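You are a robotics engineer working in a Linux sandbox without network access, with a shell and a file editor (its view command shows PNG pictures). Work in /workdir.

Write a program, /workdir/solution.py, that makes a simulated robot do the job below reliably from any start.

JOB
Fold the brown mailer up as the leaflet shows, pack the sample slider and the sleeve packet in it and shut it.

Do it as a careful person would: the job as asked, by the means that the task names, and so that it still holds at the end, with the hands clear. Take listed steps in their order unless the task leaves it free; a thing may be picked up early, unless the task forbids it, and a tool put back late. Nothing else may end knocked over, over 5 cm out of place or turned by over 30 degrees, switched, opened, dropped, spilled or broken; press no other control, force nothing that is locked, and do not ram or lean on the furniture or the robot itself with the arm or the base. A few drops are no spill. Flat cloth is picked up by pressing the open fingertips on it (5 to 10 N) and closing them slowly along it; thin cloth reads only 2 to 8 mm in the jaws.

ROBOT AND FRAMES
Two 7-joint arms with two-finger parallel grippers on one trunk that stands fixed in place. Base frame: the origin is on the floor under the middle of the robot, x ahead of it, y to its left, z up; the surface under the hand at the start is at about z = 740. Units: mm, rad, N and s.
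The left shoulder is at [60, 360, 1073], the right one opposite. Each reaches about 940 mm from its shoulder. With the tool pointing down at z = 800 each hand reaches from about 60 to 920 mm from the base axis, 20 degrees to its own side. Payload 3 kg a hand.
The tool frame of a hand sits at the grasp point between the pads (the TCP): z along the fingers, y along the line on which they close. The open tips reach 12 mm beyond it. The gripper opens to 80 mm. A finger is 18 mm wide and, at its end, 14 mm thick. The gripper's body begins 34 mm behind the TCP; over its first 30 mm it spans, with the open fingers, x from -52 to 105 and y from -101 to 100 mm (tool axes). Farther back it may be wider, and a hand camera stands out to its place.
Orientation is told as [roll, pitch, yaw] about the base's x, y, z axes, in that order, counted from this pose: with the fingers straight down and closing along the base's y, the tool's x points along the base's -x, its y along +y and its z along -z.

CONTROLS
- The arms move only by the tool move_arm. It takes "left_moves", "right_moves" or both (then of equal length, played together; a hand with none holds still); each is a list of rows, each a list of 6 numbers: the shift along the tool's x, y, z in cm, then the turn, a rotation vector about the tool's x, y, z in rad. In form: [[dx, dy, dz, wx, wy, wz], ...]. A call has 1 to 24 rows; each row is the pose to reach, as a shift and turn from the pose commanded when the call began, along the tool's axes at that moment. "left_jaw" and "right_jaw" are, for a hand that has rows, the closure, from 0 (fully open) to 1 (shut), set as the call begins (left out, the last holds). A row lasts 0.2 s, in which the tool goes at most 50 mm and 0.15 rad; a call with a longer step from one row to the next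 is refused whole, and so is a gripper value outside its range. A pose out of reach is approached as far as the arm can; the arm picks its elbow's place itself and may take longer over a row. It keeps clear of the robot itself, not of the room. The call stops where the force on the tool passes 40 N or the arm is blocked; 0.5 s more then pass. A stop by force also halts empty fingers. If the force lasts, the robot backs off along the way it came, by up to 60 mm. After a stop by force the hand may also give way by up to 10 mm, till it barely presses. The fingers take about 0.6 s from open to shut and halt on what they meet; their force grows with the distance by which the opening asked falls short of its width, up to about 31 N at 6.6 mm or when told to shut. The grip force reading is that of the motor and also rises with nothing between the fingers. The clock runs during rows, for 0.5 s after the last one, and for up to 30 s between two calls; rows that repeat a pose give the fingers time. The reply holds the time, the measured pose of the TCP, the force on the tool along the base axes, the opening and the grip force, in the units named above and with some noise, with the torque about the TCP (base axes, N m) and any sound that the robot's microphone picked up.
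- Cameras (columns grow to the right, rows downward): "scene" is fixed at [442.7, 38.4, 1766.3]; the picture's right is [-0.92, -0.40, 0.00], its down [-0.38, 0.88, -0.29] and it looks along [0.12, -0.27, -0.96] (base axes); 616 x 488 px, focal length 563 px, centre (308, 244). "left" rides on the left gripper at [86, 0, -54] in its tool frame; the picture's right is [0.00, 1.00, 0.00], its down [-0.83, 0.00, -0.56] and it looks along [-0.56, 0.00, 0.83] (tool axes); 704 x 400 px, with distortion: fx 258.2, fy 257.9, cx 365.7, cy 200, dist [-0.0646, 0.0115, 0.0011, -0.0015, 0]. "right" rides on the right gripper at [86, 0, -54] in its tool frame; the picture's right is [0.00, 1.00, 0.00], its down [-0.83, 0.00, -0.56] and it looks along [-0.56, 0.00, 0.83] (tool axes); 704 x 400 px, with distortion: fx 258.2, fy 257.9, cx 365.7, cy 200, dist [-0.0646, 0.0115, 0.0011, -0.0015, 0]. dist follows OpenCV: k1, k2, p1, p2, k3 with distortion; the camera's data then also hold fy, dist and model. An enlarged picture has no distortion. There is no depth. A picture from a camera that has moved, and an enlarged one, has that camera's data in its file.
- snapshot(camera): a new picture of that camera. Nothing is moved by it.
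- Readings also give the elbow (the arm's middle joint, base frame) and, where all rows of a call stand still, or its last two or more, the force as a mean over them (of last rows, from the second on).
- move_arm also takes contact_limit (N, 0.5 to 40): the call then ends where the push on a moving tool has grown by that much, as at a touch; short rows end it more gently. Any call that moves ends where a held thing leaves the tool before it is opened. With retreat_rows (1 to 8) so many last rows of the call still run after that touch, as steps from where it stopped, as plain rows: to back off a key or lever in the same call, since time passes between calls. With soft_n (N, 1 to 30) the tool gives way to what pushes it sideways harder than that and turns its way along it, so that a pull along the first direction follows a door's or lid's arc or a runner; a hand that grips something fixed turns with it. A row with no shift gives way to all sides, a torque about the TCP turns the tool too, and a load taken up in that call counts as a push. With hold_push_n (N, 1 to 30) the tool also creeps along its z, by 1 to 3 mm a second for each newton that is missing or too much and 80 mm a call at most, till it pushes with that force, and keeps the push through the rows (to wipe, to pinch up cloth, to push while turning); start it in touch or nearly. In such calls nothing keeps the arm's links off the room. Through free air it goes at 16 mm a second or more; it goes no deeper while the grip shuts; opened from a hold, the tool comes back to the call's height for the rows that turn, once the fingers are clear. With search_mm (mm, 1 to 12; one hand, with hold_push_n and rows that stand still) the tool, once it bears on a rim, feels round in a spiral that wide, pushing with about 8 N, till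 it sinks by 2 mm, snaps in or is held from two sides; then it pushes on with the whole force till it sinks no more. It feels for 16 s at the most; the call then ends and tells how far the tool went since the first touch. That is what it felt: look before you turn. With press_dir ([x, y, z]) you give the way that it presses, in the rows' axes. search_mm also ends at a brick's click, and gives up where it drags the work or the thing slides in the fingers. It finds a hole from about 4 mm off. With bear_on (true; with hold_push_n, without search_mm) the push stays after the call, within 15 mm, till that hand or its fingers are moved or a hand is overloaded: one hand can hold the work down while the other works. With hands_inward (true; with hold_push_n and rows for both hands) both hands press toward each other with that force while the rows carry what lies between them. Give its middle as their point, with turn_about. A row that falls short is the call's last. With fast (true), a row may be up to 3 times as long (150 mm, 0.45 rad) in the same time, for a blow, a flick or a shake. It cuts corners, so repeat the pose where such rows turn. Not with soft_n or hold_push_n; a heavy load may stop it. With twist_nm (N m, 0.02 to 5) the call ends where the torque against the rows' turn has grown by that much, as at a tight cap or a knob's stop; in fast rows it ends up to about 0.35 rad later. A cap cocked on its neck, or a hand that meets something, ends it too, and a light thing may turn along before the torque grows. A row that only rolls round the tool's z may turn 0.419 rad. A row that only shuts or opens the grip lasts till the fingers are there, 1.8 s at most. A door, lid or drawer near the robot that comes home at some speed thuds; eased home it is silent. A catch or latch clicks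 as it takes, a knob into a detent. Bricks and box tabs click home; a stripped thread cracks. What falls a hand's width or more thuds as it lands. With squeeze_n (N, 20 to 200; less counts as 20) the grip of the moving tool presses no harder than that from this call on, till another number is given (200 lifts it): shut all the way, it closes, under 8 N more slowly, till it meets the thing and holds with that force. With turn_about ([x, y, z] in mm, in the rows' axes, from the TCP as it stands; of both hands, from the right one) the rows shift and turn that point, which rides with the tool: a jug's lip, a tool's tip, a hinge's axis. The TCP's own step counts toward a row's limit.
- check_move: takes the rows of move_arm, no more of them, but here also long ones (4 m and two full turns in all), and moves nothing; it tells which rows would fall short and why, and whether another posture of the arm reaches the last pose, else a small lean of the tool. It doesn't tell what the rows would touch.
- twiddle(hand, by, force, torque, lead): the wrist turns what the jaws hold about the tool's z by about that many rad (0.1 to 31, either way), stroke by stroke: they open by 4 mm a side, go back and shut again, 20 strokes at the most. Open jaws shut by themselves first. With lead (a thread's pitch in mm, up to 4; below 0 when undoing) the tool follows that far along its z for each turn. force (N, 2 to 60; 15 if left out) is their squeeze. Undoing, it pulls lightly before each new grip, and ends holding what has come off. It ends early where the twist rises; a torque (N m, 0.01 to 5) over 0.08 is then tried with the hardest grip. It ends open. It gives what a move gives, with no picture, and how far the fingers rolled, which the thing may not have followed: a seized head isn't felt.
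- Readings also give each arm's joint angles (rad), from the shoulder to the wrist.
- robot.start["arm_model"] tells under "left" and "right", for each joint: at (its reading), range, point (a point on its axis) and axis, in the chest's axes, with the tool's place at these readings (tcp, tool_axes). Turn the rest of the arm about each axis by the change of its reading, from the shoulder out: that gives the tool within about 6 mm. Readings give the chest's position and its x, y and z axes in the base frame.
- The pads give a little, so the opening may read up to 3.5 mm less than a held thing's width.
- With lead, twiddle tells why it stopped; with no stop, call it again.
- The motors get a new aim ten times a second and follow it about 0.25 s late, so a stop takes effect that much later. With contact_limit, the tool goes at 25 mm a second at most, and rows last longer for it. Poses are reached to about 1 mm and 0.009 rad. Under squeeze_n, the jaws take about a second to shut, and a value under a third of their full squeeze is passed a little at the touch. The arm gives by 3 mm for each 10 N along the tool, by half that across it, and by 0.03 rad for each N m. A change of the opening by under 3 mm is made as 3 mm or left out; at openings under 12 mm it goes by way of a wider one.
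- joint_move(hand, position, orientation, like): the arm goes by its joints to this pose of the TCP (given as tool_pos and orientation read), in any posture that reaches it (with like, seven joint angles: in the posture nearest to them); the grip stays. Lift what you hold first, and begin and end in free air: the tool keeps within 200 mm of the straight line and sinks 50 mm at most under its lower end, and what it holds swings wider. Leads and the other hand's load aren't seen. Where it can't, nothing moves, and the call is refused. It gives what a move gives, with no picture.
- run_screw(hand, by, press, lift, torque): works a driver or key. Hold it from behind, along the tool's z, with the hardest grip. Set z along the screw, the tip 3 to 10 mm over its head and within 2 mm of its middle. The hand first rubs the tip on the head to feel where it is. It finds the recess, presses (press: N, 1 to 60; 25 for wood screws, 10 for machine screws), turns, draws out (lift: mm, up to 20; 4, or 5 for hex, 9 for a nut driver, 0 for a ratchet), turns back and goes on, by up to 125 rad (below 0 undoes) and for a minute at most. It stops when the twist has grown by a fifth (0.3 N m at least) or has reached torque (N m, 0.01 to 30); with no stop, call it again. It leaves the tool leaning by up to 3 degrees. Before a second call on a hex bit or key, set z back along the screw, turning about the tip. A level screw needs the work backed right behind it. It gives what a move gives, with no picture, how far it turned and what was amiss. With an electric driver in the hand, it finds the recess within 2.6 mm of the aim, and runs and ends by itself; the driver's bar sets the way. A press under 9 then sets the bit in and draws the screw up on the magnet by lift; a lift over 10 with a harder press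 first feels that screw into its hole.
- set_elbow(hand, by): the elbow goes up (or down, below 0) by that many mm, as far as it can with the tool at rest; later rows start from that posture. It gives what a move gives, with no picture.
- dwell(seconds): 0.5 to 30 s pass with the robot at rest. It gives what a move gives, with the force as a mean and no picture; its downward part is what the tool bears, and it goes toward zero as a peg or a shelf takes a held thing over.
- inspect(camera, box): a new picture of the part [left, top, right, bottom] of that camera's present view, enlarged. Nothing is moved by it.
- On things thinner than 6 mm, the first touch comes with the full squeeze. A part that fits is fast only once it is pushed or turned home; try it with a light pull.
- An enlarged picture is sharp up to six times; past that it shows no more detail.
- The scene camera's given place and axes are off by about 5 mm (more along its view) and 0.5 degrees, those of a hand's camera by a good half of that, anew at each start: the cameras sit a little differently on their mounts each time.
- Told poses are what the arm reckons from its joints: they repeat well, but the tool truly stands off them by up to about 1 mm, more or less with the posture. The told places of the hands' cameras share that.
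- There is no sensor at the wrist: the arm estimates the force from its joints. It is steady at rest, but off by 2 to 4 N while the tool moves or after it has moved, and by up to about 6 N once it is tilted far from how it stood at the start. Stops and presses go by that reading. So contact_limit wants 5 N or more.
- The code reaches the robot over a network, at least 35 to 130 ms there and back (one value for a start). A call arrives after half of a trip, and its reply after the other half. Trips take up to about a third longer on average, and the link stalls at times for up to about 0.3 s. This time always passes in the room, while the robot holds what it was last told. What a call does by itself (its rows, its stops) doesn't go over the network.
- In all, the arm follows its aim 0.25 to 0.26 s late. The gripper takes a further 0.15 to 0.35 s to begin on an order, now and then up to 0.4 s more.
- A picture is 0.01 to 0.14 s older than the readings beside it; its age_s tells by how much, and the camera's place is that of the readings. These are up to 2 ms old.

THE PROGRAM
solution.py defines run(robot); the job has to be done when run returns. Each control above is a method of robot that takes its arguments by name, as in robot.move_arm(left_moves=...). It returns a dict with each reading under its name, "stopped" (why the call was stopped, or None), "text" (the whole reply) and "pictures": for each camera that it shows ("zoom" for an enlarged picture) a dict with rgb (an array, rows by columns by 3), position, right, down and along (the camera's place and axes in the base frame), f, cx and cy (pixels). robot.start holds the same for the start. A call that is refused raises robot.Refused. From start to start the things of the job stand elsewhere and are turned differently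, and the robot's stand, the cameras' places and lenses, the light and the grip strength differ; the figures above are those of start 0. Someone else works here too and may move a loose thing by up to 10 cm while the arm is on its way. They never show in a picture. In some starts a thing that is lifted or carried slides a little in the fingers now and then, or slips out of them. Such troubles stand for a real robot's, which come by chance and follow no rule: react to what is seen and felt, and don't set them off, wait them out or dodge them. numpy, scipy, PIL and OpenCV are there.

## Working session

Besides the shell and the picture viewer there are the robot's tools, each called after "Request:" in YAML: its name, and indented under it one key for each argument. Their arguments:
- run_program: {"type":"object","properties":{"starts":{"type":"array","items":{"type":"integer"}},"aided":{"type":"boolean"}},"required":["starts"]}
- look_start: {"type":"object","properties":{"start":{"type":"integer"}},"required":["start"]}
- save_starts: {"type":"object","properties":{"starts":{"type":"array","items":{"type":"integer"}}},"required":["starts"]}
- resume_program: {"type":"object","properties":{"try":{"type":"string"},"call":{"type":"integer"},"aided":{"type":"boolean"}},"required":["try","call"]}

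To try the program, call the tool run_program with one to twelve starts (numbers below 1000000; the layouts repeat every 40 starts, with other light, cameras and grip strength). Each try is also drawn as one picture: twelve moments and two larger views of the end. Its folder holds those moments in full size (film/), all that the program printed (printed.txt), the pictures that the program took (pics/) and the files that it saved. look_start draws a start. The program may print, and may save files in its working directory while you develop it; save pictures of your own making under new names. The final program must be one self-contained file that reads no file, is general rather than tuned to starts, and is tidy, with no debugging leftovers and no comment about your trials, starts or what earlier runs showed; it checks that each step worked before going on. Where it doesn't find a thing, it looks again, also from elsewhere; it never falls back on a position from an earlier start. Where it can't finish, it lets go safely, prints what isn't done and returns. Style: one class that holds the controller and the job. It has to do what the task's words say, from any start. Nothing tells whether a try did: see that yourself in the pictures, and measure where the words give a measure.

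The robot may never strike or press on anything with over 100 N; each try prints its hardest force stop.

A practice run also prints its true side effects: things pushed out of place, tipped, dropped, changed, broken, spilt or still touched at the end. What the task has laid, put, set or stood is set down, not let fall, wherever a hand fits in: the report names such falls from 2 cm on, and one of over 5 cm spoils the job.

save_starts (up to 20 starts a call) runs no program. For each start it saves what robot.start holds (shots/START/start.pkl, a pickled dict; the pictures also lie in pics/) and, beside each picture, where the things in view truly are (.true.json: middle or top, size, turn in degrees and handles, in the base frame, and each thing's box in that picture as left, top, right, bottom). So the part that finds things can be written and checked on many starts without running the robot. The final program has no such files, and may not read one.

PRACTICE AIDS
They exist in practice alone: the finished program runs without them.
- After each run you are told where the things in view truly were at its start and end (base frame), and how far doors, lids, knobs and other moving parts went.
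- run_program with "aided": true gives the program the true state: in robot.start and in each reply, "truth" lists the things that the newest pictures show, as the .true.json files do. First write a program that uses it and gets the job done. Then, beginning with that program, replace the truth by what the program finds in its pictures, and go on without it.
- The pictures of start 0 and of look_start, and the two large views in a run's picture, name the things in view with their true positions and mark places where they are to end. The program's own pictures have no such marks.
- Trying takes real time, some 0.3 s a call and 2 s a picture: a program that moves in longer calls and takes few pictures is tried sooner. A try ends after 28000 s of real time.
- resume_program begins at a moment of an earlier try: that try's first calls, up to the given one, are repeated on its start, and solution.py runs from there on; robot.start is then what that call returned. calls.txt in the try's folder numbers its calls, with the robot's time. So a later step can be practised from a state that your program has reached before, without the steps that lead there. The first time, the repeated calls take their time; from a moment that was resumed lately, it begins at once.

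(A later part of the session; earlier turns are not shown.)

```bash
mkdir -p /workdir/dev; cd /workdir; cat > dev/lib.py <<'EOF'
import numpy as np, json, cv2, time
from PIL import Image
from scipy.spatial.transform import Rotation as Rot
R0=np.diag([-1.,1.,-1.])
def rpy2R(o): return Rot.from_euler('xyz',o).as_matrix()@R0
def R2rpy(R): return Rot.from_matrix(R@R0).as_euler('xyz')
def rot(axis,deg):
    a={'x':[1,0,0],'y':[0,1,0],'z':[0,0,1]}.get(axis,None) if isinstance(axis,str) else axis
    a=np.array(a,float); return Rot.from_rotvec(a/np.linalg.norm(a)*np.radians(deg)).as_matrix()
def frame(z,x):
    z=np.array(z,float);z/=np.linalg.norm(z);x=np.array(x,float);x-=z*(x@z);x/=np.linalg.norm(x)
    return np.column_stack([x,np.cross(z,x),z])
def project(pic,P):
    P=np.atleast_2d(P)-pic['position']
    v=np.stack([P@pic['right'],P@pic['down'],P@pic['along']],1)
    x,y=v[:,0]/v[:,2],v[:,1]/v[:,2]
    if pic.get('dist') is not None:
        k1,k2,p1,p2,k3=pic['dist'];r2=x*x+y*y;g=1+k1*r2+k2*r2**2+k3*r2**3
        x,y=x*g+2*p1*x*y+p2*(r2+2*x*x),y*g+p1*(r2+2*y*y)+2*p2*x*y
    return np.stack([pic['cx']+pic['f']*x,pic['cy']+pic.get('fy',pic['f'])*y],1)
def loadpic(path):
    d=json.load(open(path[:-4]+'.json'))
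    for k in ('position','right','down','along'): d[k]=np.array(d[k])
    d['rgb']=np.array(Image.open(path).convert('RGB'));return d
class Ctl:
    def __init__(s,robot):
        s.r=robot;s.last=robot.start;s.cmd={};s.truth={};s.take(robot.start)
        for h in('left','right'): s.sync(h)
    def take(s,r):
        if 'left_tool_pos' in r: s.last=r
        for t in r.get('truth') or []:
            s.truth[t['name'].replace('brown mailer ','')]=dict(t,at=s.last['time'])
        return r
    def pose(s,h): return np.array(s.last[h+'_tool_pos'],float),rpy2R(s.last[h+'_orientation'])
    def sync(s,h): s.cmd[h]=s.pose(h)
    def force(s,h): return np.array(s.last[h+'_wrist_force'])
    def jm(s,h,p,R,**k):
        s.take(s.r.joint_move(hand=h,position=[float(a) for a in p],orientation=[float(a) for a in R2rpy(R)],**k));s.cmd[h]=(np.array(p,float),R)
    def go(s,paths,step=40,astep=0.13,jaws={},hold=0,**kw):
        "paths: hand -> list of (p,R); equal lengths"
        hs=list(paths);n=len(paths[hs[0]]);rows={h:[] for h in hs};prev={h:s.cmd[h] for h in hs}
        for i in range(n):
            m=1
            for h in hs:
                p,R=paths[h][i];p0,Ra=prev[h]
                m=max(m,int(np.ceil(np.linalg.norm(p-p0)/step-1e-6)),int(np.ceil(Rot.from_matrix(Ra.T@R).magnitude()/astep-1e-6)))
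            for h in hs:
                p,R=paths[h][i];p=np.array(p,float);p0,Ra=prev[h];w=Rot.from_matrix(Ra.T@R).as_rotvec()
                for j in range(1,m+1): rows[h].append((p0+(p-p0)*j/m,Ra@Rot.from_rotvec(w*j/m).as_matrix()))
                prev[h]=(p,R)
        for h in hs: rows[h]+= [rows[h][-1]]*hold
        N=len(rows[hs[0]])
        for a in range(0,N,24):
            args=dict(kw)
            for h in hs:
                p0,Ra=s.cmd[h]
                args[h+'_moves']=[[float(v) for v in np.r_[Ra.T@(p-p0)/10,Rot.from_matrix(Ra.T@R).as_rotvec()]] for p,R in rows[h][a:a+24]]
                if h in jaws and a==0: args[h+'_jaw']=jaws[h]
            r=s.take(s.r.move_arm(**args))
            if r['stopped']:
                print('  STOPPED',r['stopped'])
                for h in hs: s.sync(h)
                return r
            for h in hs: s.cmd[h]=rows[h][a:a+24][-1]
        return r
    def show(s,tag='',parts=()):
        l=s.last
        print(tag,'t=%.1f'%l['time'],*['%s p=%s e=%s F=%s gap=%.1f'%(h[0].upper(),np.round(s.B(s.pose(h)[0]),1).tolist(),np.round(s.Rb.T@(s.pose(h)[0]-s.cmd[h][0]),1).tolist(),np.round(s.Rb.T@s.force(h),1).tolist(),l[h+'_finger_gap']) for h in('left','right')],{k:(s.truth[k]['now'] if s.truth[k]['at']==l['time'] else '?') for k in parts if k in s.truth})
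    def setbox(s):
        t=s.truth['brown mailer'];s.pb=np.array(t['centre'][:2]+[740.]);s.Rb=rot('z',t['yaw'])
    def W(s,p): return s.pb+s.Rb@np.array(p,float)
    def B(s,p): return s.Rb.T@(p-s.pb)
EOF
cat > dev/mk.sh <<'EOF'
#!/bin/bash
cat /workdir/dev/lib.py "$@" > /workdir/solution.py
EOF
chmod +x dev/mk.sh
cat > dev/e1.py <<'EOF'
def run(robot):
    c=Ctl(robot);c.setbox()
    c.jm('left',[350,600,1100],R0)
    R=rot('z',0)@rot('y',34)@R0
    cam=R@np.array([86,0,-54.])
    for q in [(0,0),(-140,0),(140,0),(0,200)]:
        P=c.W([q[0],q[1],260])
        c.jm('right',P-cam,R)
        r=robot.snapshot(camera='right')
        r=robot.inspect(camera='right',box=[365-160,200-110,365+160,200+70])
    t=time.time()
    r=c.go({'right':[(c.cmd['right'][0]+[0,0,20],c.cmd['right'][1])]})
    print(r.keys(),r['pictures'].keys(),time.time()-t);print(r['text'])
    # look at the left hand
    c.jm('right',[500,-130,950],rot('z',90)@rot('y',-56)@R0)
    c.jm('left',[500,150,1000],R0)
    c.go({'left':[c.cmd['left']]},jaws={'left':1},hold=3)
    for a in (0,90):
        c.jm('left',[500,150,1000],rot('z',-a)@R0)
        r=robot.snapshot(camera='right');p=r['pictures']['right']
        u,v=project(p,c.cmd['left'][0])[0]
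        print(u,v)
        robot.inspect(camera='right',box=[u-58,v-33,u+58,v+33])
        robot.inspect(camera='right',box=[u-200,v-70,u+200,v+170])
EOF
dev/mk.sh dev/e1.py; for b in egl osmesa; do MUJOCO_GL=$b python3 -c "
import mujoco
m=mujoco.MjModel.from_xml_string('<mujoco><worldbody><geom size=\"1\"/></worldbody></mujoco>')
r=mujoco.Renderer(m,100,100);print('ok')" 2>&1 | tail -1; done
```

```text
AttributeError: 'NoneType' object has no attribute 'eglQueryString'
AttributeError: 'NoneType' object has no attribute 'glGetError'
```

Request:
run_program:
  starts: [3]
  aided: true

```text
start 3: the program crashed; ended at 8 s after 11 calls; force stops 0; side effects: none; picture: runs/005_start3/film.png
truly, at the start (base frame, mm): brown mailer middle [489.0, -90.0, 741.0], turned -85.0 degrees; sample slider middle [486.0, 279.0, 749.0], turned 120.0 degrees; brown mailer inside top [493.0, -90.0, 743.0], turned -85.0 degrees; sleeve packet middle [628.0, -354.0, 749.0], turned -131.0 degrees; brown mailer right wall top middle [503.0, -249.0, 741.0], turned to 0.0 degrees (shut 90.0, open 0.0); brown mailer right outer wall middle [500.0, -215.0, 741.0], turned to -0.0 degrees (shut 90.0, open 0.0); brown mailer right inner wall middle [506.0, -283.0, 741.0], turned to 0.0 degrees (shut 90.0, open 0.0); brown mailer right front ear middle [415.0, -210.0, 741.0], turned to -0.0 degrees (shut 90.0, open 0.0); brown mailer left back ear middle [564.0, 30.0, 741.0], turned to 0.0 degrees (shut 90.0, open 0.0); brown mailer left lid wing middle [650.0, 29.0, 741.0], turned to 0.0 degrees (shut 90.0, open 0.0); brown mailer left inner wall middle [473.0, 103.0, 741.0], turned to 0.0 degrees (shut 90.0, open 0.0); brown mailer left wall top middle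 [476.0, 69.0, 741.0], turned to 0.0 degrees (shut 90.0, open 0.0); brown mailer right back ear middle [583.0, -196.0, 741.0], turned to 0.0 degrees (shut 90.0, open 0.0); brown mailer left outer wall middle [479.0, 35.0, 741.0], turned to -0.0 degrees (shut 90.0, open 0.0); brown mailer front wall middle [404.0, -97.0, 741.0], turned to 0.0 degrees (shut 90.0, open 0.0); brown mailer back wall middle [575.0, -83.0, 741.0], turned to -0.0 degrees (shut 90.0, open 0.0)
truly, at the end (base frame, mm): brown mailer middle [489.0, -90.0, 741.0], turned -85.0 degrees; sample slider middle [486.0, 279.0, 749.0], turned 120.0 degrees; brown mailer inside top [493.0, -90.0, 743.0], turned -85.0 degrees; sleeve packet middle [628.0, -354.0, 749.0], turned -131.0 degrees; brown mailer right outer wall middle [500.0, -215.0, 741.0], turned to -0.0 degrees (shut 90.0, open 0.0); brown mailer right wall top middle [503.0, -249.0, 741.0], turned to 0.0 degrees (shut 90.0, open 0.0); brown mailer right back ear middle [583.0, -196.0, 741.0], turned to 0.0 degrees (shut 90.0, open 0.0); brown mailer right inner wall middle [506.0, -283.0, 741.0], turned to 0.0 degrees (shut 90.0, open 0.0); brown mailer right front ear middle [415.0, -210.0, 741.0], turned to -0.0 degrees (shut 90.0, open 0.0); brown mailer right lid wing middle [667.0, -181.0, 741.0], turned to 0.0 degrees (shut 90.0, open 0.0); brown mailer back wall middle [575.0, -83.0, 741.0], turned to -0.0 degrees (shut 90.0, open 0.0); brown mailer front wall middle [404.0, -97.0, 741.0], turned to 0.0 degrees (shut 90.0, open 0.0); brown mailer lid middle [658.0, -76.0, 741.0], turned to -0.0 degrees (shut 90.0, open 0.0); brown mailer tuck flap middle [738.0, -69.0, 741.0], turned to -0.0 degrees (shut 90.0, open 0.0); brown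 mailer left back ear middle [564.0, 30.0, 741.0], turned to 0.0 degrees (shut 90.0, open 0.0); brown mailer left outer wall middle [479.0, 35.0, 741.0], turned to -0.0 degrees (shut 90.0, open 0.0)
truly, parts that move: brown mailer right wall top turns from 90 (shut) to 0 (open) degrees: 0 at the start, 0 to 0 on the way, 0 at the end; brown mailer right outer wall turns from 90 (shut) to 0 (open) degrees: -0 at the start, -0 to -0 on the way, -0 at the end; brown mailer right inner wall turns from 90 (shut) to 0 (open) degrees: 0 at the start, 0 to 0 on the way, 0 at the end; brown mailer right front ear turns from 90 (shut) to 0 (open) degrees: -0 at the start, -0 to -0 on the way, -0 at the end; brown mailer left back ear turns from 90 (shut) to 0 (open) degrees: 0 at the start, 0 to 0 on the way, 0 at the end; brown mailer left lid wing turns from 90 (shut) to 0 (open) degrees: 0 at the start, 0 to 0 on the way, 0 at the end; brown mailer left inner wall turns from 90 (shut) to 0 (open) degrees: 0 at the start, 0 to 0 on the way, 0 at the end; brown mailer left wall top turns from 90 (shut) to 0 (open) degrees: 0 at the start, 0 to 0 on the way, 0 at the end
Traceback (most recent call last):
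  File "solution.py", line 80, in run
    c.jm('right',P-cam,R)
    ~~~~^^^^^^^^^^^^^^^^^
  File "solution.py", line 38, in jm
    s.take(s.r.joint_move(hand=h,position=[float(a) for a in p],orientation=[float(a) for a in R2rpy(R)],**k));s.cmd[h]=(np.array(p,float),R)
           ~~~~~~~~~~~~~~^^^^^^^^^^^^^^^^^^^^^^^^^^^^^^^^^^^^^^^^^^^^^^^^^^^^^^^^^^^^^^^^^^^^^^^^^^^^^^^^^^^^
Refused: it found no way there; nothing moved
```

```bash
cd /workdir; d=$(ls -d runs/* | tail -1); ls $d/pics; cat $d/printed.txt
```

```text
000_left.json
000_left.png
000_right.json
000_right.png
000_scene.json
000_scene.png
003_right.json
003_right.png
004_zoom.json
004_zoom.png
007_right.json
007_right.png
008_zoom.json
008_zoom.png
010_right.json
010_right.png
011_zoom.json
011_zoom.png
Traceback (most recent call last):
  File "solution.py", line 80, in run
    c.jm('right',P-cam,R)
    ~~~~^^^^^^^^^^^^^^^^^
  File "solution.py", line 38, in jm
    s.take(s.r.joint_move(hand=h,position=[float(a) for a in p],orientation=[float(a) for a in R2rpy(R)],**k));s.cmd[h]=(np.array(p,float),R)
           ~~~~~~~~~~~~~~^^^^^^^^^^^^^^^^^^^^^^^^^^^^^^^^^^^^^^^^^^^^^^^^^^^^^^^^^^^^^^^^^^^^^^^^^^^^^^^^^^^^
Refused: it found no way there; nothing moved
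```

```bash
cd /workdir; cat > dev/rect.py <<'EOF'
exec(open('/workdir/dev/lib.py').read())
def rectify(pic,pb,yaw,x0,x1,y0,y1,s=4,z=743):
    X,Y=np.meshgrid(np.arange(x0,x1,1/s),np.arange(y1,y0,-1/s))
    P=np.stack([X.ravel(),Y.ravel(),0*X.ravel()],1)@rot('z',yaw).T+[pb[0],pb[1],z]
    uv=project(pic,P).astype(np.float32).reshape(*X.shape,2)
    im=cv2.remap(pic['rgb'],uv[...,0],uv[...,1],cv2.INTER_CUBIC)
    return im
def grid(im,x0,x1,y0,y1,s=4):
    im=im.copy();g=im.copy()
    for x in range(x0,x1,10):
        cv2.line(g,(int((x-x0)*s),0),(int((x-x0)*s),im.shape[0]),(255,0,0) if x%50==0 else (0,0,255),1)
    for y in range(y0,y1,10):
        cv2.line(g,(0,int((y1-y)*s)),(im.shape[1],int((y1-y)*s)),(255,0,0) if y%50==0 else (0,0,255),1)
    im=cv2.addWeighted(im,.75,g,.25,0)
    for x in range(x0,x1,10):
        if x%50==0: cv2.putText(im,str(x),(int((x-x0)*s),15),0,.5,(255,255,0))
    for y in range(y0,y1,10):
        if y%50==0: cv2.putText(im,str(y),(0,int((y1-y)*s)),0,.5,(255,255,0))
    return im
if __name__=='__main__':
    p=loadpic('runs/005_start3/pics/004_zoom.png');Image.fromarray(grid(rectify(p,[489,-90],-85,-240,240,-130,160),-240,240,-130,160)).save('/tmp/a.png')
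    p=loadpic('runs/004_start2/pics/019_right.png');Image.fromarray(grid(rectify(p,[555,36],-158,-240,240,-130,300),-240,240,-130,300)).save('/tmp/b.png')
EOF
python3 dev/rect.py
python3 - <<'EOF'
import json,numpy as np,collections
acc=collections.defaultdict(list)
for i in range(40):
    th={}
    for c in ['scene','left','right']:
        for t in json.load(open(f'/workdir/shots/{i}/pics/000_{c}.true.json'))['things']: th[t['name']]=t
    m=th['brown mailer'];c=np.array(m['centre'][:2])
    # better yaw from tuck flap/lid axis
    a=np.radians(m['yaw']);R=np.array([[np.cos(a),-np.sin(a)],[np.sin(a),np.cos(a)]])
    for n,t in th.items():
        if 'pivot' in t:
            acc[n].append(np.r_[R.T@(np.array(t['pivot'][:2])-c),R.T@(np.array(t['centre'][:2])-c),R.T@np.array(t['axis'][:2]),R.T@(np.array(t.get('handles',[t['centre']])[0][:2])-c)])
for n,v in sorted(acc.items()): print(n,len(v),np.round(np.mean(v,0),1),np.round(np.std(v,0)[:4],1))
EOF
```

```text
brown mailer back wall 25 [-0.  54.1 -0.1 85.7  1.   0.  -0.1 85.7] [0.4 0.3 0.7 0.4]
brown mailer front wall 23 [ -0.1 -53.9  -0.1 -85.1  -1.    0.   -0.1 -85.1] [0.4 0.4 0.6 0.4]
brown mailer left back ear 34 [ -90.    86.2 -113.8   84.1    0.     1.  -131.9   80.2] [0.6 0.7 0.5 0.9]
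brown mailer left front ear 30 [ -90.   -86.2 -113.8  -84.1    0.     1.  -131.9  -80.2] [0.6 0.6 0.6 0.7]
brown mailer left inner wall 36 [-1.631e+02 -1.000e-01 -1.942e+02  1.000e-01  0.000e+00  1.000e+00
 -2.175e+02 -0.000e+00] [0.4 1.  0.3 1. ]
brown mailer left lid wing 24 [ -82.1  167.8 -105.4  169.6   -0.     1.  -128.2  180. ] [1.  0.8 1.  0.8]
brown mailer left outer wall 37 [ -93.4   -0.  -125.    -0.    -0.     1.  -125.    -0. ] [0.4 0.7 0.4 0.8]
brown mailer left wall top 36 [-1.563e+02 -1.000e-01 -1.600e+02 -0.000e+00 -0.000e+00  1.000e+00
 -1.600e+02 -0.000e+00] [0.3 1.  0.4 1. ]
brown mailer lid 23 [-1.000e-01  1.170e+02 -3.000e-01  1.694e+02  1.000e+00  0.000e+00
 -3.000e-01  1.694e+02] [0.8 0.4 1.1 0.4]
brown mailer right back ear 32 [ 89.8  86.3 113.7  84.1  -0.   -1.  131.9  80.3] [0.6 0.6 0.6 0.8]
brown mailer right front ear 25 [ 90.  -86.2 113.7 -84.1   0.   -1.  131.9 -80.3] [0.5 0.8 0.5 0.8]
brown mailer right inner wall 34 [ 1.630e+02  0.000e+00  1.940e+02  1.000e-01  0.000e+00 -1.000e+00
  2.174e+02  1.000e-01] [0.3 0.9 0.3 1.1]
brown mailer right lid wing 25 [ 81.9 167.8 105.2 169.8  -0.   -1.  128.  180.2] [0.9 0.6 1.  0.7]
brown mailer right outer wall 33 [ 9.33e+01 -0.00e+00  1.25e+02  1.00e-01  0.00e+00 -1.00e+00  1.25e+02
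  1.00e-01] [0.4 0.7 0.4 0.7]
brown mailer right wall top 35 [ 1.563e+02  1.000e-01  1.598e+02  1.000e-01  0.000e+00 -1.000e+00
  1.598e+02  1.000e-01] [0.3 1.  0.4 0.9]
brown mailer tuck flap 17 [-2.000e-01  2.215e+02 -2.000e-01  2.496e+02  1.000e+00  0.000e+00
 -4.000e-01  2.698e+02] [1.5 0.4 1.7 0.3]
```

View /tmp/a.png

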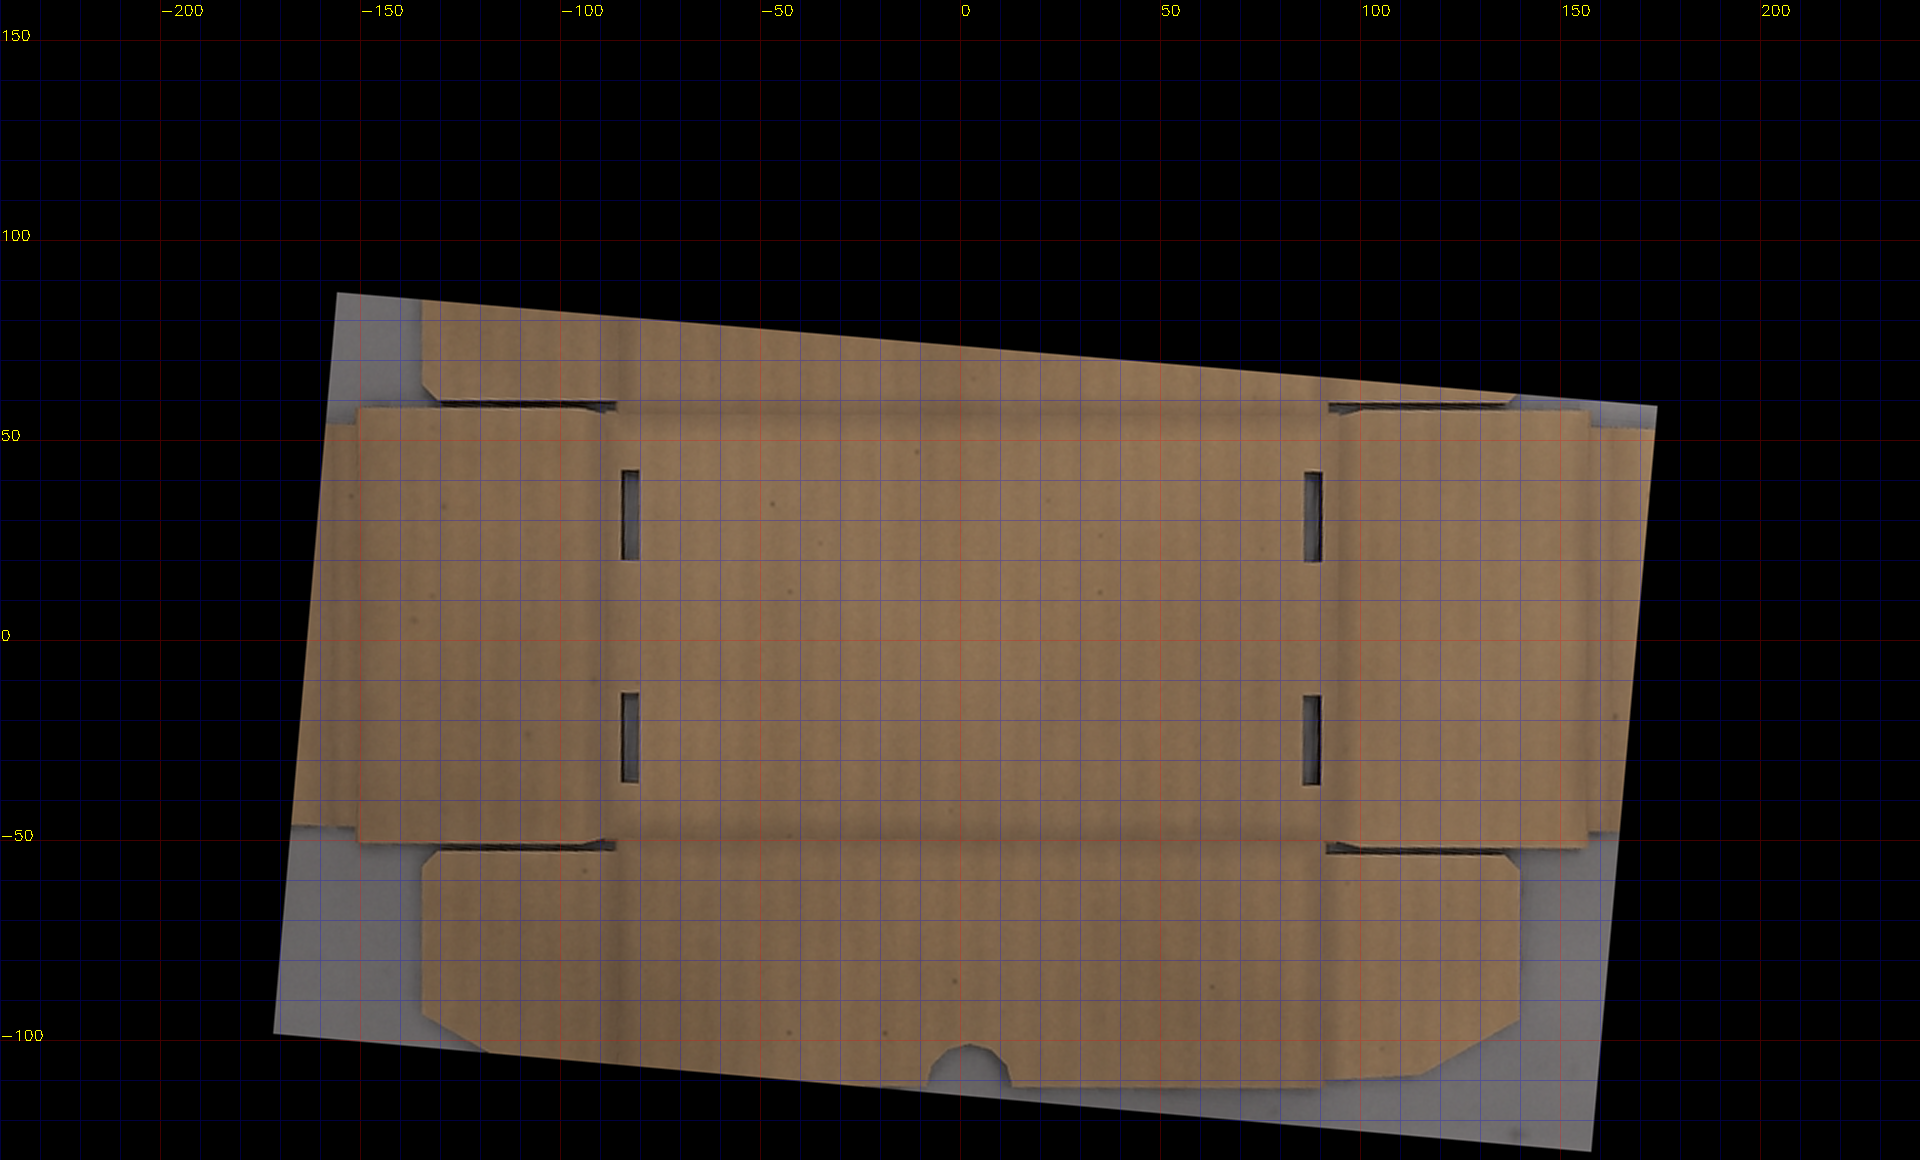

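View /tmp/b.png

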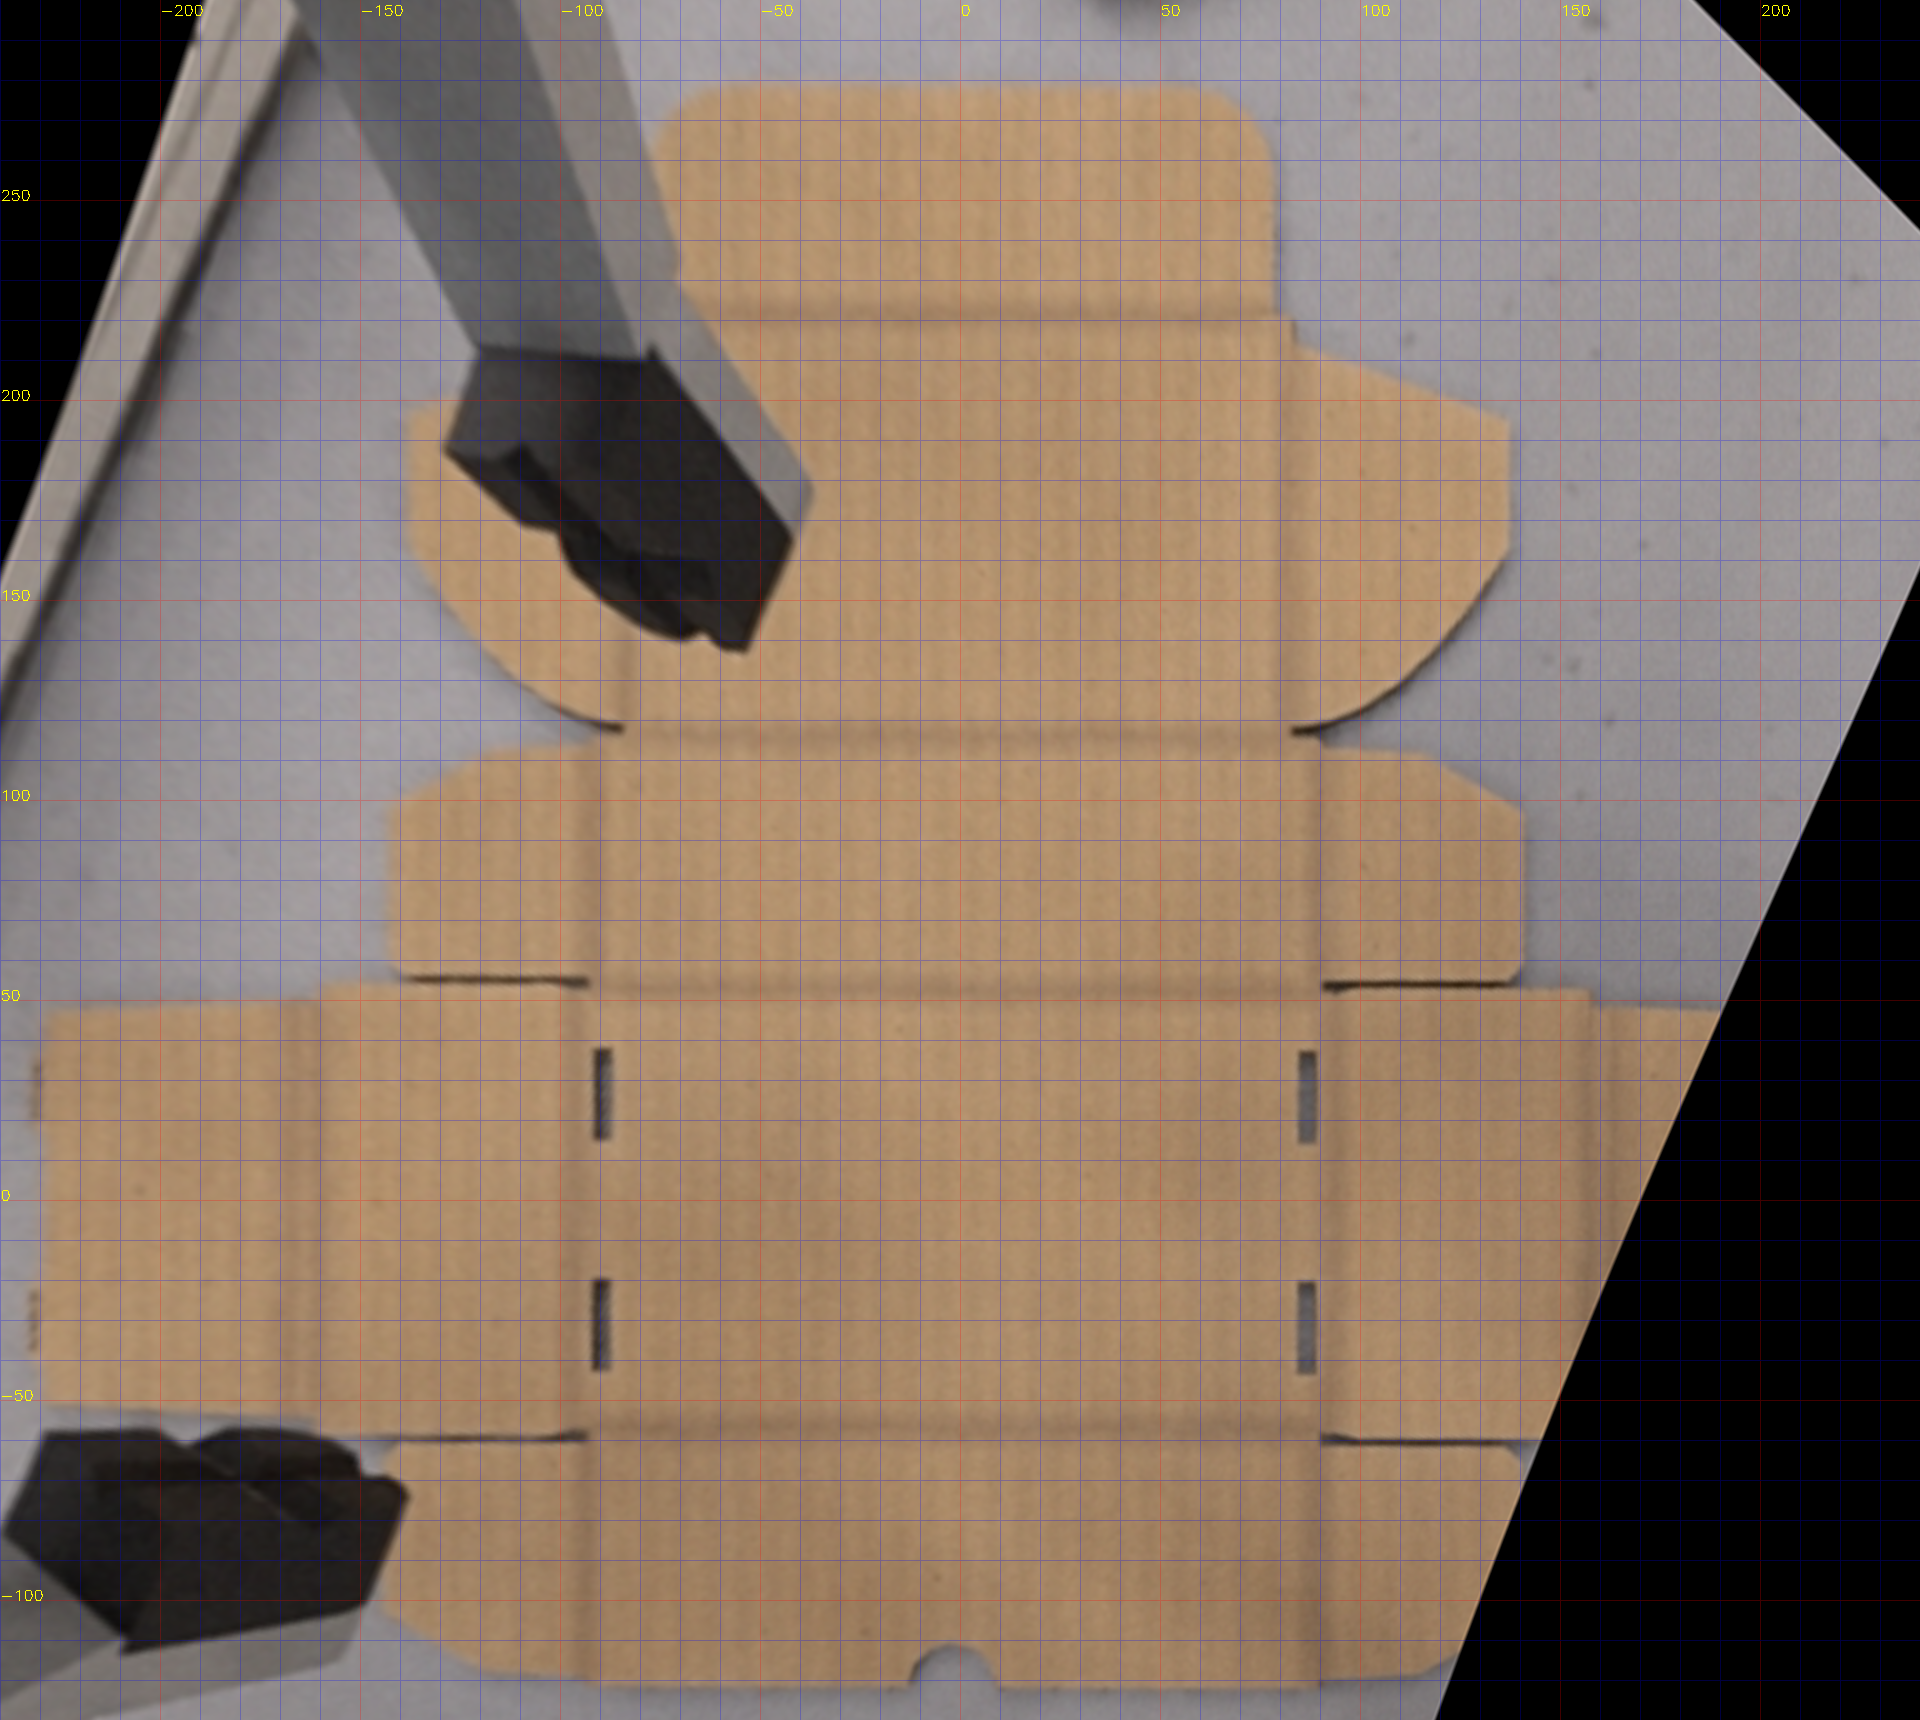

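```bash
cd /workdir; cat > dev/e1.py <<'EOF'
def run(robot):
    c=Ctl(robot);c.setbox()
    t=time.time()
    r=c.go({'right':[(c.cmd['right'][0]+[0,0,20],c.cmd['right'][1])]})
    print(r.keys(),r['pictures'].keys(),time.time()-t);print(r['text'])
    # look at the left hand
    c.jm('left',[500,250,1000],R0)
    c.jm('right',[500,-130,1000],rot('z',90)@rot('y',-56)@R0)
    c.go({'left':[c.cmd['left']]},jaws={'left':1},hold=3)
    for a in (0,90):
        c.jm('left',[500,150,950],rot('z',-a)@R0)
        r=robot.snapshot(camera='right');p=r['pictures']['right']
        u,v=project(p,c.cmd['left'][0])[0]
        print(u,v,c.last['left_tool_pos'],c.last['left_orientation'],c.last['left_finger_gap'])
        robot.inspect(camera='right',box=[u-58,v-25,u+58,v+41])
        robot.inspect(camera='right',box=[u-200,v-30,u+200,v+200])
EOF
dev/mk.sh dev/e1.py
```

```text
(no output)
```

Request:
run_program:
  starts: [3]
  aided: true

```text
start 3: the program ran to its end; ended at 12 s after 12 calls; force stops 0; side effects: none; picture: runs/006_start3/film.png
truly, at the start (base frame, mm): brown mailer middle [489.0, -90.0, 741.0], turned -85.0 degrees; sample slider middle [486.0, 279.0, 749.0], turned 120.0 degrees; brown mailer inside top [493.0, -90.0, 743.0], turned -85.0 degrees; sleeve packet middle [628.0, -354.0, 749.0], turned -131.0 degrees; brown mailer right wall top middle [503.0, -249.0, 741.0], turned to 0.0 degrees (shut 90.0, open 0.0); brown mailer right outer wall middle [500.0, -215.0, 741.0], turned to -0.0 degrees (shut 90.0, open 0.0); brown mailer right inner wall middle [506.0, -283.0, 741.0], turned to 0.0 degrees (shut 90.0, open 0.0); brown mailer right front ear middle [415.0, -210.0, 741.0], turned to -0.0 degrees (shut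 90.0, open 0.0); brown mailer left back ear middle [564.0, 30.0, 741.0], turned to 0.0 degrees (shut 90.0, open 0.0); brown mailer left lid wing middle [650.0, 29.0, 741.0], turned to 0.0 degrees (shut 90.0, open 0.0); brown mailer left inner wall middle [473.0, 103.0, 741.0], turned to 0.0 degrees (shut 90.0, open 0.0); brown mailer left wall top middle [476.0, 69.0, 741.0], turned to 0.0 degrees (shut 90.0, open 0.0); brown mailer right back ear middle [583.0, -196.0, 741.0], turned to 0.0 degrees (shut 90.0, open 0.0); brown mailer left outer wall middle [479.0, 35.0, 741.0], turned to -0.0 degrees (shut 90.0, open 0.0); brown mailer front wall middle [404.0, -97.0, 741.0], turned to 0.0 degrees (shut 90.0, open 0.0); brown mailer back wall middle [575.0, -83.0, 741.0], turned to -0.0 degrees (shut 90.0, open 0.0)
truly, at the end (base frame, mm): brown mailer middle [489.0, -90.0, 741.0], turned -85.0 degrees; sample slider middle [486.0, 279.0, 749.0], turned 120.0 degrees; brown mailer inside top [493.0, -90.0, 743.0], turned -85.0 degrees; sleeve packet middle [628.0, -354.0, 749.0], turned -131.0 degrees; brown mailer left inner wall middle [473.0, 103.0, 741.0], turned to 0.0 degrees (shut 90.0, open 0.0); brown mailer left wall top middle [476.0, 69.0, 741.0], turned to 0.0 degrees (shut 90.0, open 0.0); brown mailer left outer wall middle [479.0, 35.0, 741.0], turned to -0.0 degrees (shut 90.0, open 0.0); brown mailer left back ear middle [564.0, 30.0, 741.0], turned to 0.0 degrees (shut 90.0, open 0.0); brown mailer left front ear middle [396.0, 16.0, 741.0], turned to -0.0 degrees (shut 90.0, open 0.0); brown mailer right outer wall middle [500.0, -215.0, 741.0], turned to -0.0 degrees (shut 90.0, open 0.0); brown mailer back wall middle [575.0, -83.0, 741.0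], turned to -0.0 degrees (shut 90.0, open 0.0); brown mailer front wall middle [404.0, -97.0, 741.0], turned to 0.0 degrees (shut 90.0, open 0.0); brown mailer right back ear middle [583.0, -196.0, 741.0], turned to 0.0 degrees (shut 90.0, open 0.0); brown mailer right front ear middle [415.0, -210.0, 741.0], turned to -0.0 degrees (shut 90.0, open 0.0); brown mailer left lid wing middle [650.0, 29.0, 741.0], turned to 0.0 degrees (shut 90.0, open 0.0); brown mailer right wall top middle [503.0, -249.0, 741.0], turned to 0.0 degrees (shut 90.0, open 0.0)
truly, parts that move: brown mailer right wall top turns from 90 (shut) to 0 (open) degrees: 0 at the start, 0 to 0 on the way, 0 at the end; brown mailer right outer wall turns from 90 (shut) to 0 (open) degrees: -0 at the start, -0 to -0 on the way, -0 at the end; brown mailer right inner wall turns from 90 (shut) to 0 (open) degrees: 0 at the start, 0 to 0 on the way, 0 at the end; brown mailer right front ear turns from 90 (shut) to 0 (open) degrees: -0 at the start, -0 to -0 on the way, -0 at the end; brown mailer left back ear turns from 90 (shut) to 0 (open) degrees: 0 at the start, 0 to 0 on the way, 0 at the end; brown mailer left lid wing turns from 90 (shut) to 0 (open) degrees: 0 at the start, 0 to 0 on the way, 0 at the end; brown mailer left inner wall turns from 90 (shut) to 0 (open) degrees: 0 at the start, 0 to 0 on the way, 0 at the end; brown mailer left wall top turns from 90 (shut) to 0 (open) degrees: 0 at the start, 0 to 0 on the way, 0 at the end
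dict_keys(['stopped', 'text', 'time', 'left_tool_pos', 'left_orientation', 'left_wrist_force', 'left_torque', 'left_finger_gap', 'left_gripper_force', 'left_joint angles', 'left_elbow', 'right_tool_pos', 'right_orientation', 'right_wrist_force', 'right_torque', 'right_finger_gap', 'right_gripper_force', 'right_joint angles', 'right_elbow', "right joints allow a turn about the tool's z of", 'chest position', 'chest axes', 'truth', 'pictures']) dict_keys([]) 0.4460146427154541
time: 0.8
left_tool_pos: [602.3, 160.2, 995.0]
left_orientation: [0.0, 0.0, -0.002]
left_wrist_force: [-1.5, -0.5, -1.3]
left_torque: [0.08, -0.06, -0.08]
left_finger_gap: 79.9
left_gripper_force: 0.0
left_joint angles: [0.293, 0.171, 0.063, 2.056, -0.014, 0.915, 0.361]
left_elbow: [188.1, 316.0, 1370.0]
right_tool_pos: [473.3, -246.7, 1033.7]
right_orientation: [0.0, 0.0, -0.002]
right_wrist_force: [0.7, 0.6, -0.5]
right_torque: [-0.12, 0.07, -0.09]
right_finger_gap: 79.9
right_gripper_force: 0.0
right_joint angles: [0.134, -0.316, 0.129, 2.512, 0.051, 0.946, 0.23]
right_elbow: [38.0, -351.9, 1399.0]
right joints allow a turn about the tool's z of: [1.92, -4.014]
chest position: [-0.1, 0.1, 1073.0]
chest axes: [[1.0, 0.0, -0.0001], [0.0, 1.0, 0.0], [0.0001, 0.0, 1.0]]
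366.0405469731413 193.50098266537245 [499.7, 149.8, 950.2] [0.002, 0.0, -0.002] 0.0
365.9294389088738 193.46707220919117 [499.6, 150.2, 950.0] [-0.004, 0.002, -1.573] 0.0
```

```bash
cd /workdir; d=$(ls -d runs/* | tail -1); ls $d/pics; cat $d/printed.txt; python3 -c "
from PIL import Image;import glob
f=sorted(glob.glob('$d/pics/*zoom.png'))
W=Image.new('RGB',(1408,800))
for k,a in enumerate(f): W.paste(Image.open(a).rotate(180),(704*(k%2),400*(k//2)))
W.save('/tmp/a.png')"
```

```text
000_left.json
000_left.png
000_right.json
000_right.png
000_scene.json
000_scene.png
007_right.json
007_right.png
008_zoom.json
008_zoom.png
009_zoom.json
009_zoom.png
012_right.json
012_right.png
013_zoom.json
013_zoom.png
014_zoom.json
014_zoom.png
dict_keys(['stopped', 'text', 'time', 'left_tool_pos', 'left_orientation', 'left_wrist_force', 'left_torque', 'left_finger_gap', 'left_gripper_force', 'left_joint angles', 'left_elbow', 'right_tool_pos', 'right_orientation', 'right_wrist_force', 'right_torque', 'right_finger_gap', 'right_gripper_force', 'right_joint angles', 'right_elbow', "right joints allow a turn about the tool's z of", 'chest position', 'chest axes', 'truth', 'pictures']) dict_keys([]) 0.4460146427154541
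time: 0.8
left_tool_pos: [602.3, 160.2, 995.0]
left_orientation: [0.0, 0.0, -0.002]
left_wrist_force: [-1.5, -0.5, -1.3]
left_torque: [0.08, -0.06, -0.08]
left_finger_gap: 79.9
left_gripper_force: 0.0
left_joint angles: [0.293, 0.171, 0.063, 2.056, -0.014, 0.915, 0.361]
left_elbow: [188.1, 316.0, 1370.0]
right_tool_pos: [473.3, -246.7, 1033.7]
right_orientation: [0.0, 0.0, -0.002]
right_wrist_force: [0.7, 0.6, -0.5]
right_torque: [-0.12, 0.07, -0.09]
right_finger_gap: 79.9
right_gripper_force: 0.0
right_joint angles: [0.134, -0.316, 0.129, 2.512, 0.051, 0.946, 0.23]
right_elbow: [38.0, -351.9, 1399.0]
right joints allow a turn about the tool's z of: [1.92, -4.014]
chest position: [-0.1, 0.1, 1073.0]
chest axes: [[1.0, 0.0, -0.0001], [0.0, 1.0, 0.0], [0.0001, 0.0, 1.0]]
366.0405469731413 193.50098266537245 [499.7, 149.8, 950.2] [0.002, 0.0, -0.002] 0.0
365.9294389088738 193.46707220919117 [499.6, 150.2, 950.0] [-0.004, 0.002, -1.573] 0.0
```

View /tmp/a.png

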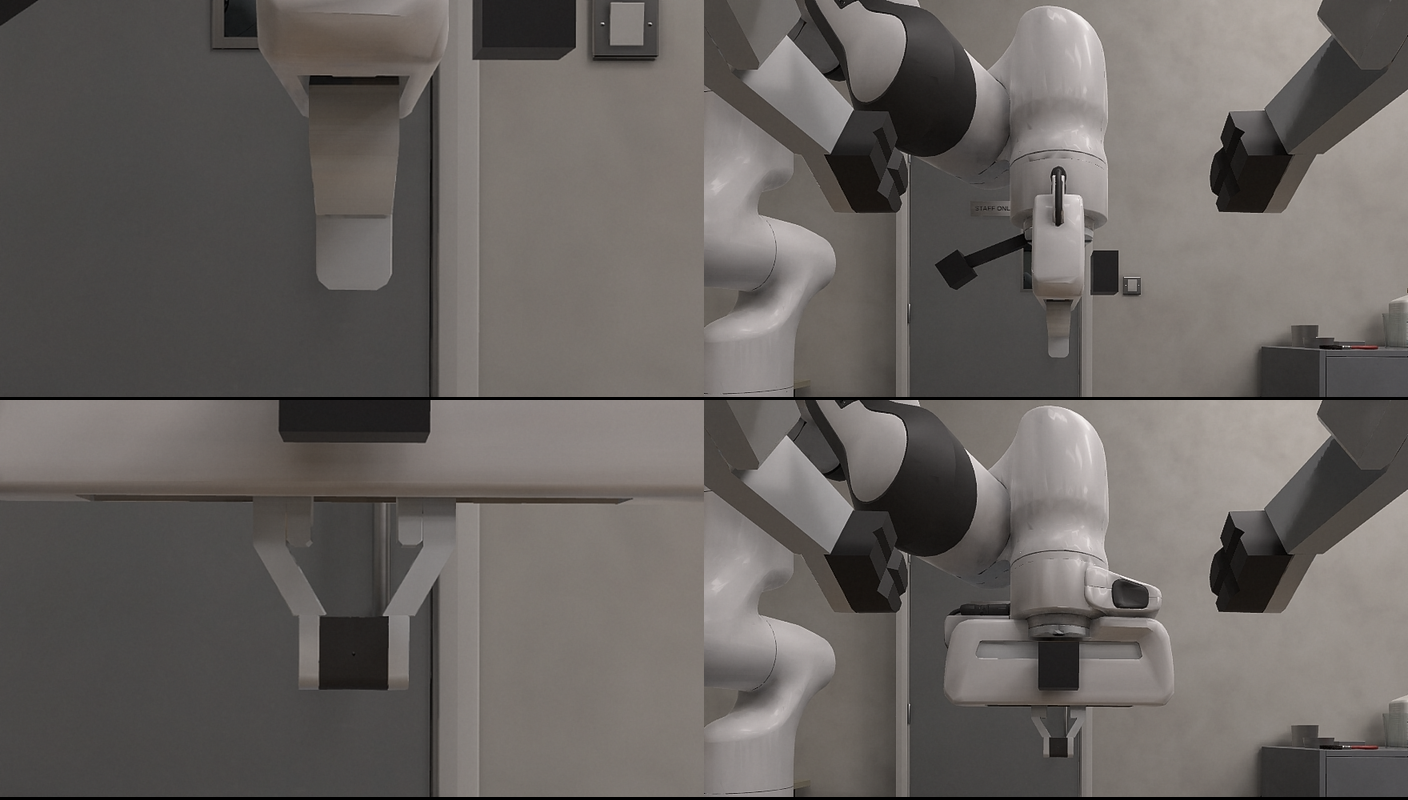

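```bash
cd /workdir; cat runs/006_start3/pics/0{08,09,13,14}_zoom.json; cat >> dev/lib.py <<'EOF'
    def P(s,p,R): return (s.W(p),s.Rb@R)
    def mv(s,h,p,R=None,**k):
        R=s.cmd[h][1] if R is None else s.Rb@R
        return s.go({h:[(s.W(p),R)]},**k)
    def tr(s,parts):
        s.take(s.r.dwell(seconds=0.5));return {k:s.truth[k]['now'] for k in parts if k in s.truth}
EOF
cat > dev/e2.py <<'EOF'
def run(robot):
    c=Ctl(robot);c.setbox()
    FW=['front wall']
    RL=frame([0.3,0,-1],[-1,0,0]) # camera to the box's left
    RR=frame([0,0,-1],[0,-1,0])
    c.jm('left',c.W([-70,25,120]),c.Rb@RL)
    c.jm('right',c.W([70,-135,120]),c.Rb@RR)
    c.go({'left':[c.P([-70,25,25],RL)],'right':[c.P([70,-135,20],RR)]},jaws={'left':1,'right':1});c.show('low')
    r=c.mv('right',[70,-135,0],contact_limit=6,step=3);c.show('table');print(r['text'])
    r=c.mv('left',[-70,25,0],contact_limit=6,step=3);c.show('floor')
    for z in (14,12,11,10,9,8,7):
        c.mv('right',[70,-135,z],hold=2);c.show(f'z{z}')
    for z in (17,15,13,11,9):
        c.mv('left',[-70,25,z],hold=2);c.show(f'z{z}')
    c.mv('right',[70,-135,10],hold=2);c.show('up')
    for y in np.arange(-128,-121,1.):
        c.mv('right',[70,y,10],hold=2);c.show(f'y{y}',FW)
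    robot.snapshot(camera='right');robot.snapshot(camera='scene')
EOF
dev/mk.sh dev/e2.py
```

```text
{"position": [500.7, -224.8, 959.0], "right": [-1.0, -0.0007, -0.0022], "down": [-0.0022, -0.0012, 1.0], "along": [-0.0007, 1.0, 0.0012], "f": 1543.6, "cx": 349.7, "cy": 189.6, "age_s": 0.032}{"position": [500.7, -224.7, 959.0], "right": [-1.0, -0.001, -0.0022], "down": [-0.0022, -0.0014, 1.0], "along": [-0.001, 1.0, 0.0014], "f": 417.4, "cx": 349.4, "cy": 61.8, "age_s": 0.035}{"position": [500.8, -224.4, 959.0], "right": [-1.0, -0.0013, -0.0022], "down": [-0.0022, -0.0013, 1.0], "along": [-0.0013, 1.0, 0.0013], "f": 1543.6, "cx": 350.3, "cy": 189.6, "age_s": 0.014}{"position": [500.8, -224.4, 959.0], "right": [-1.0, -0.0013, -0.0022], "down": [-0.0022, -0.0013, 1.0], "along": [-0.0013, 1.0, 0.0013], "f": 417.4, "cx": 349.6, "cy": 61.8, "age_s": 0.041}
```

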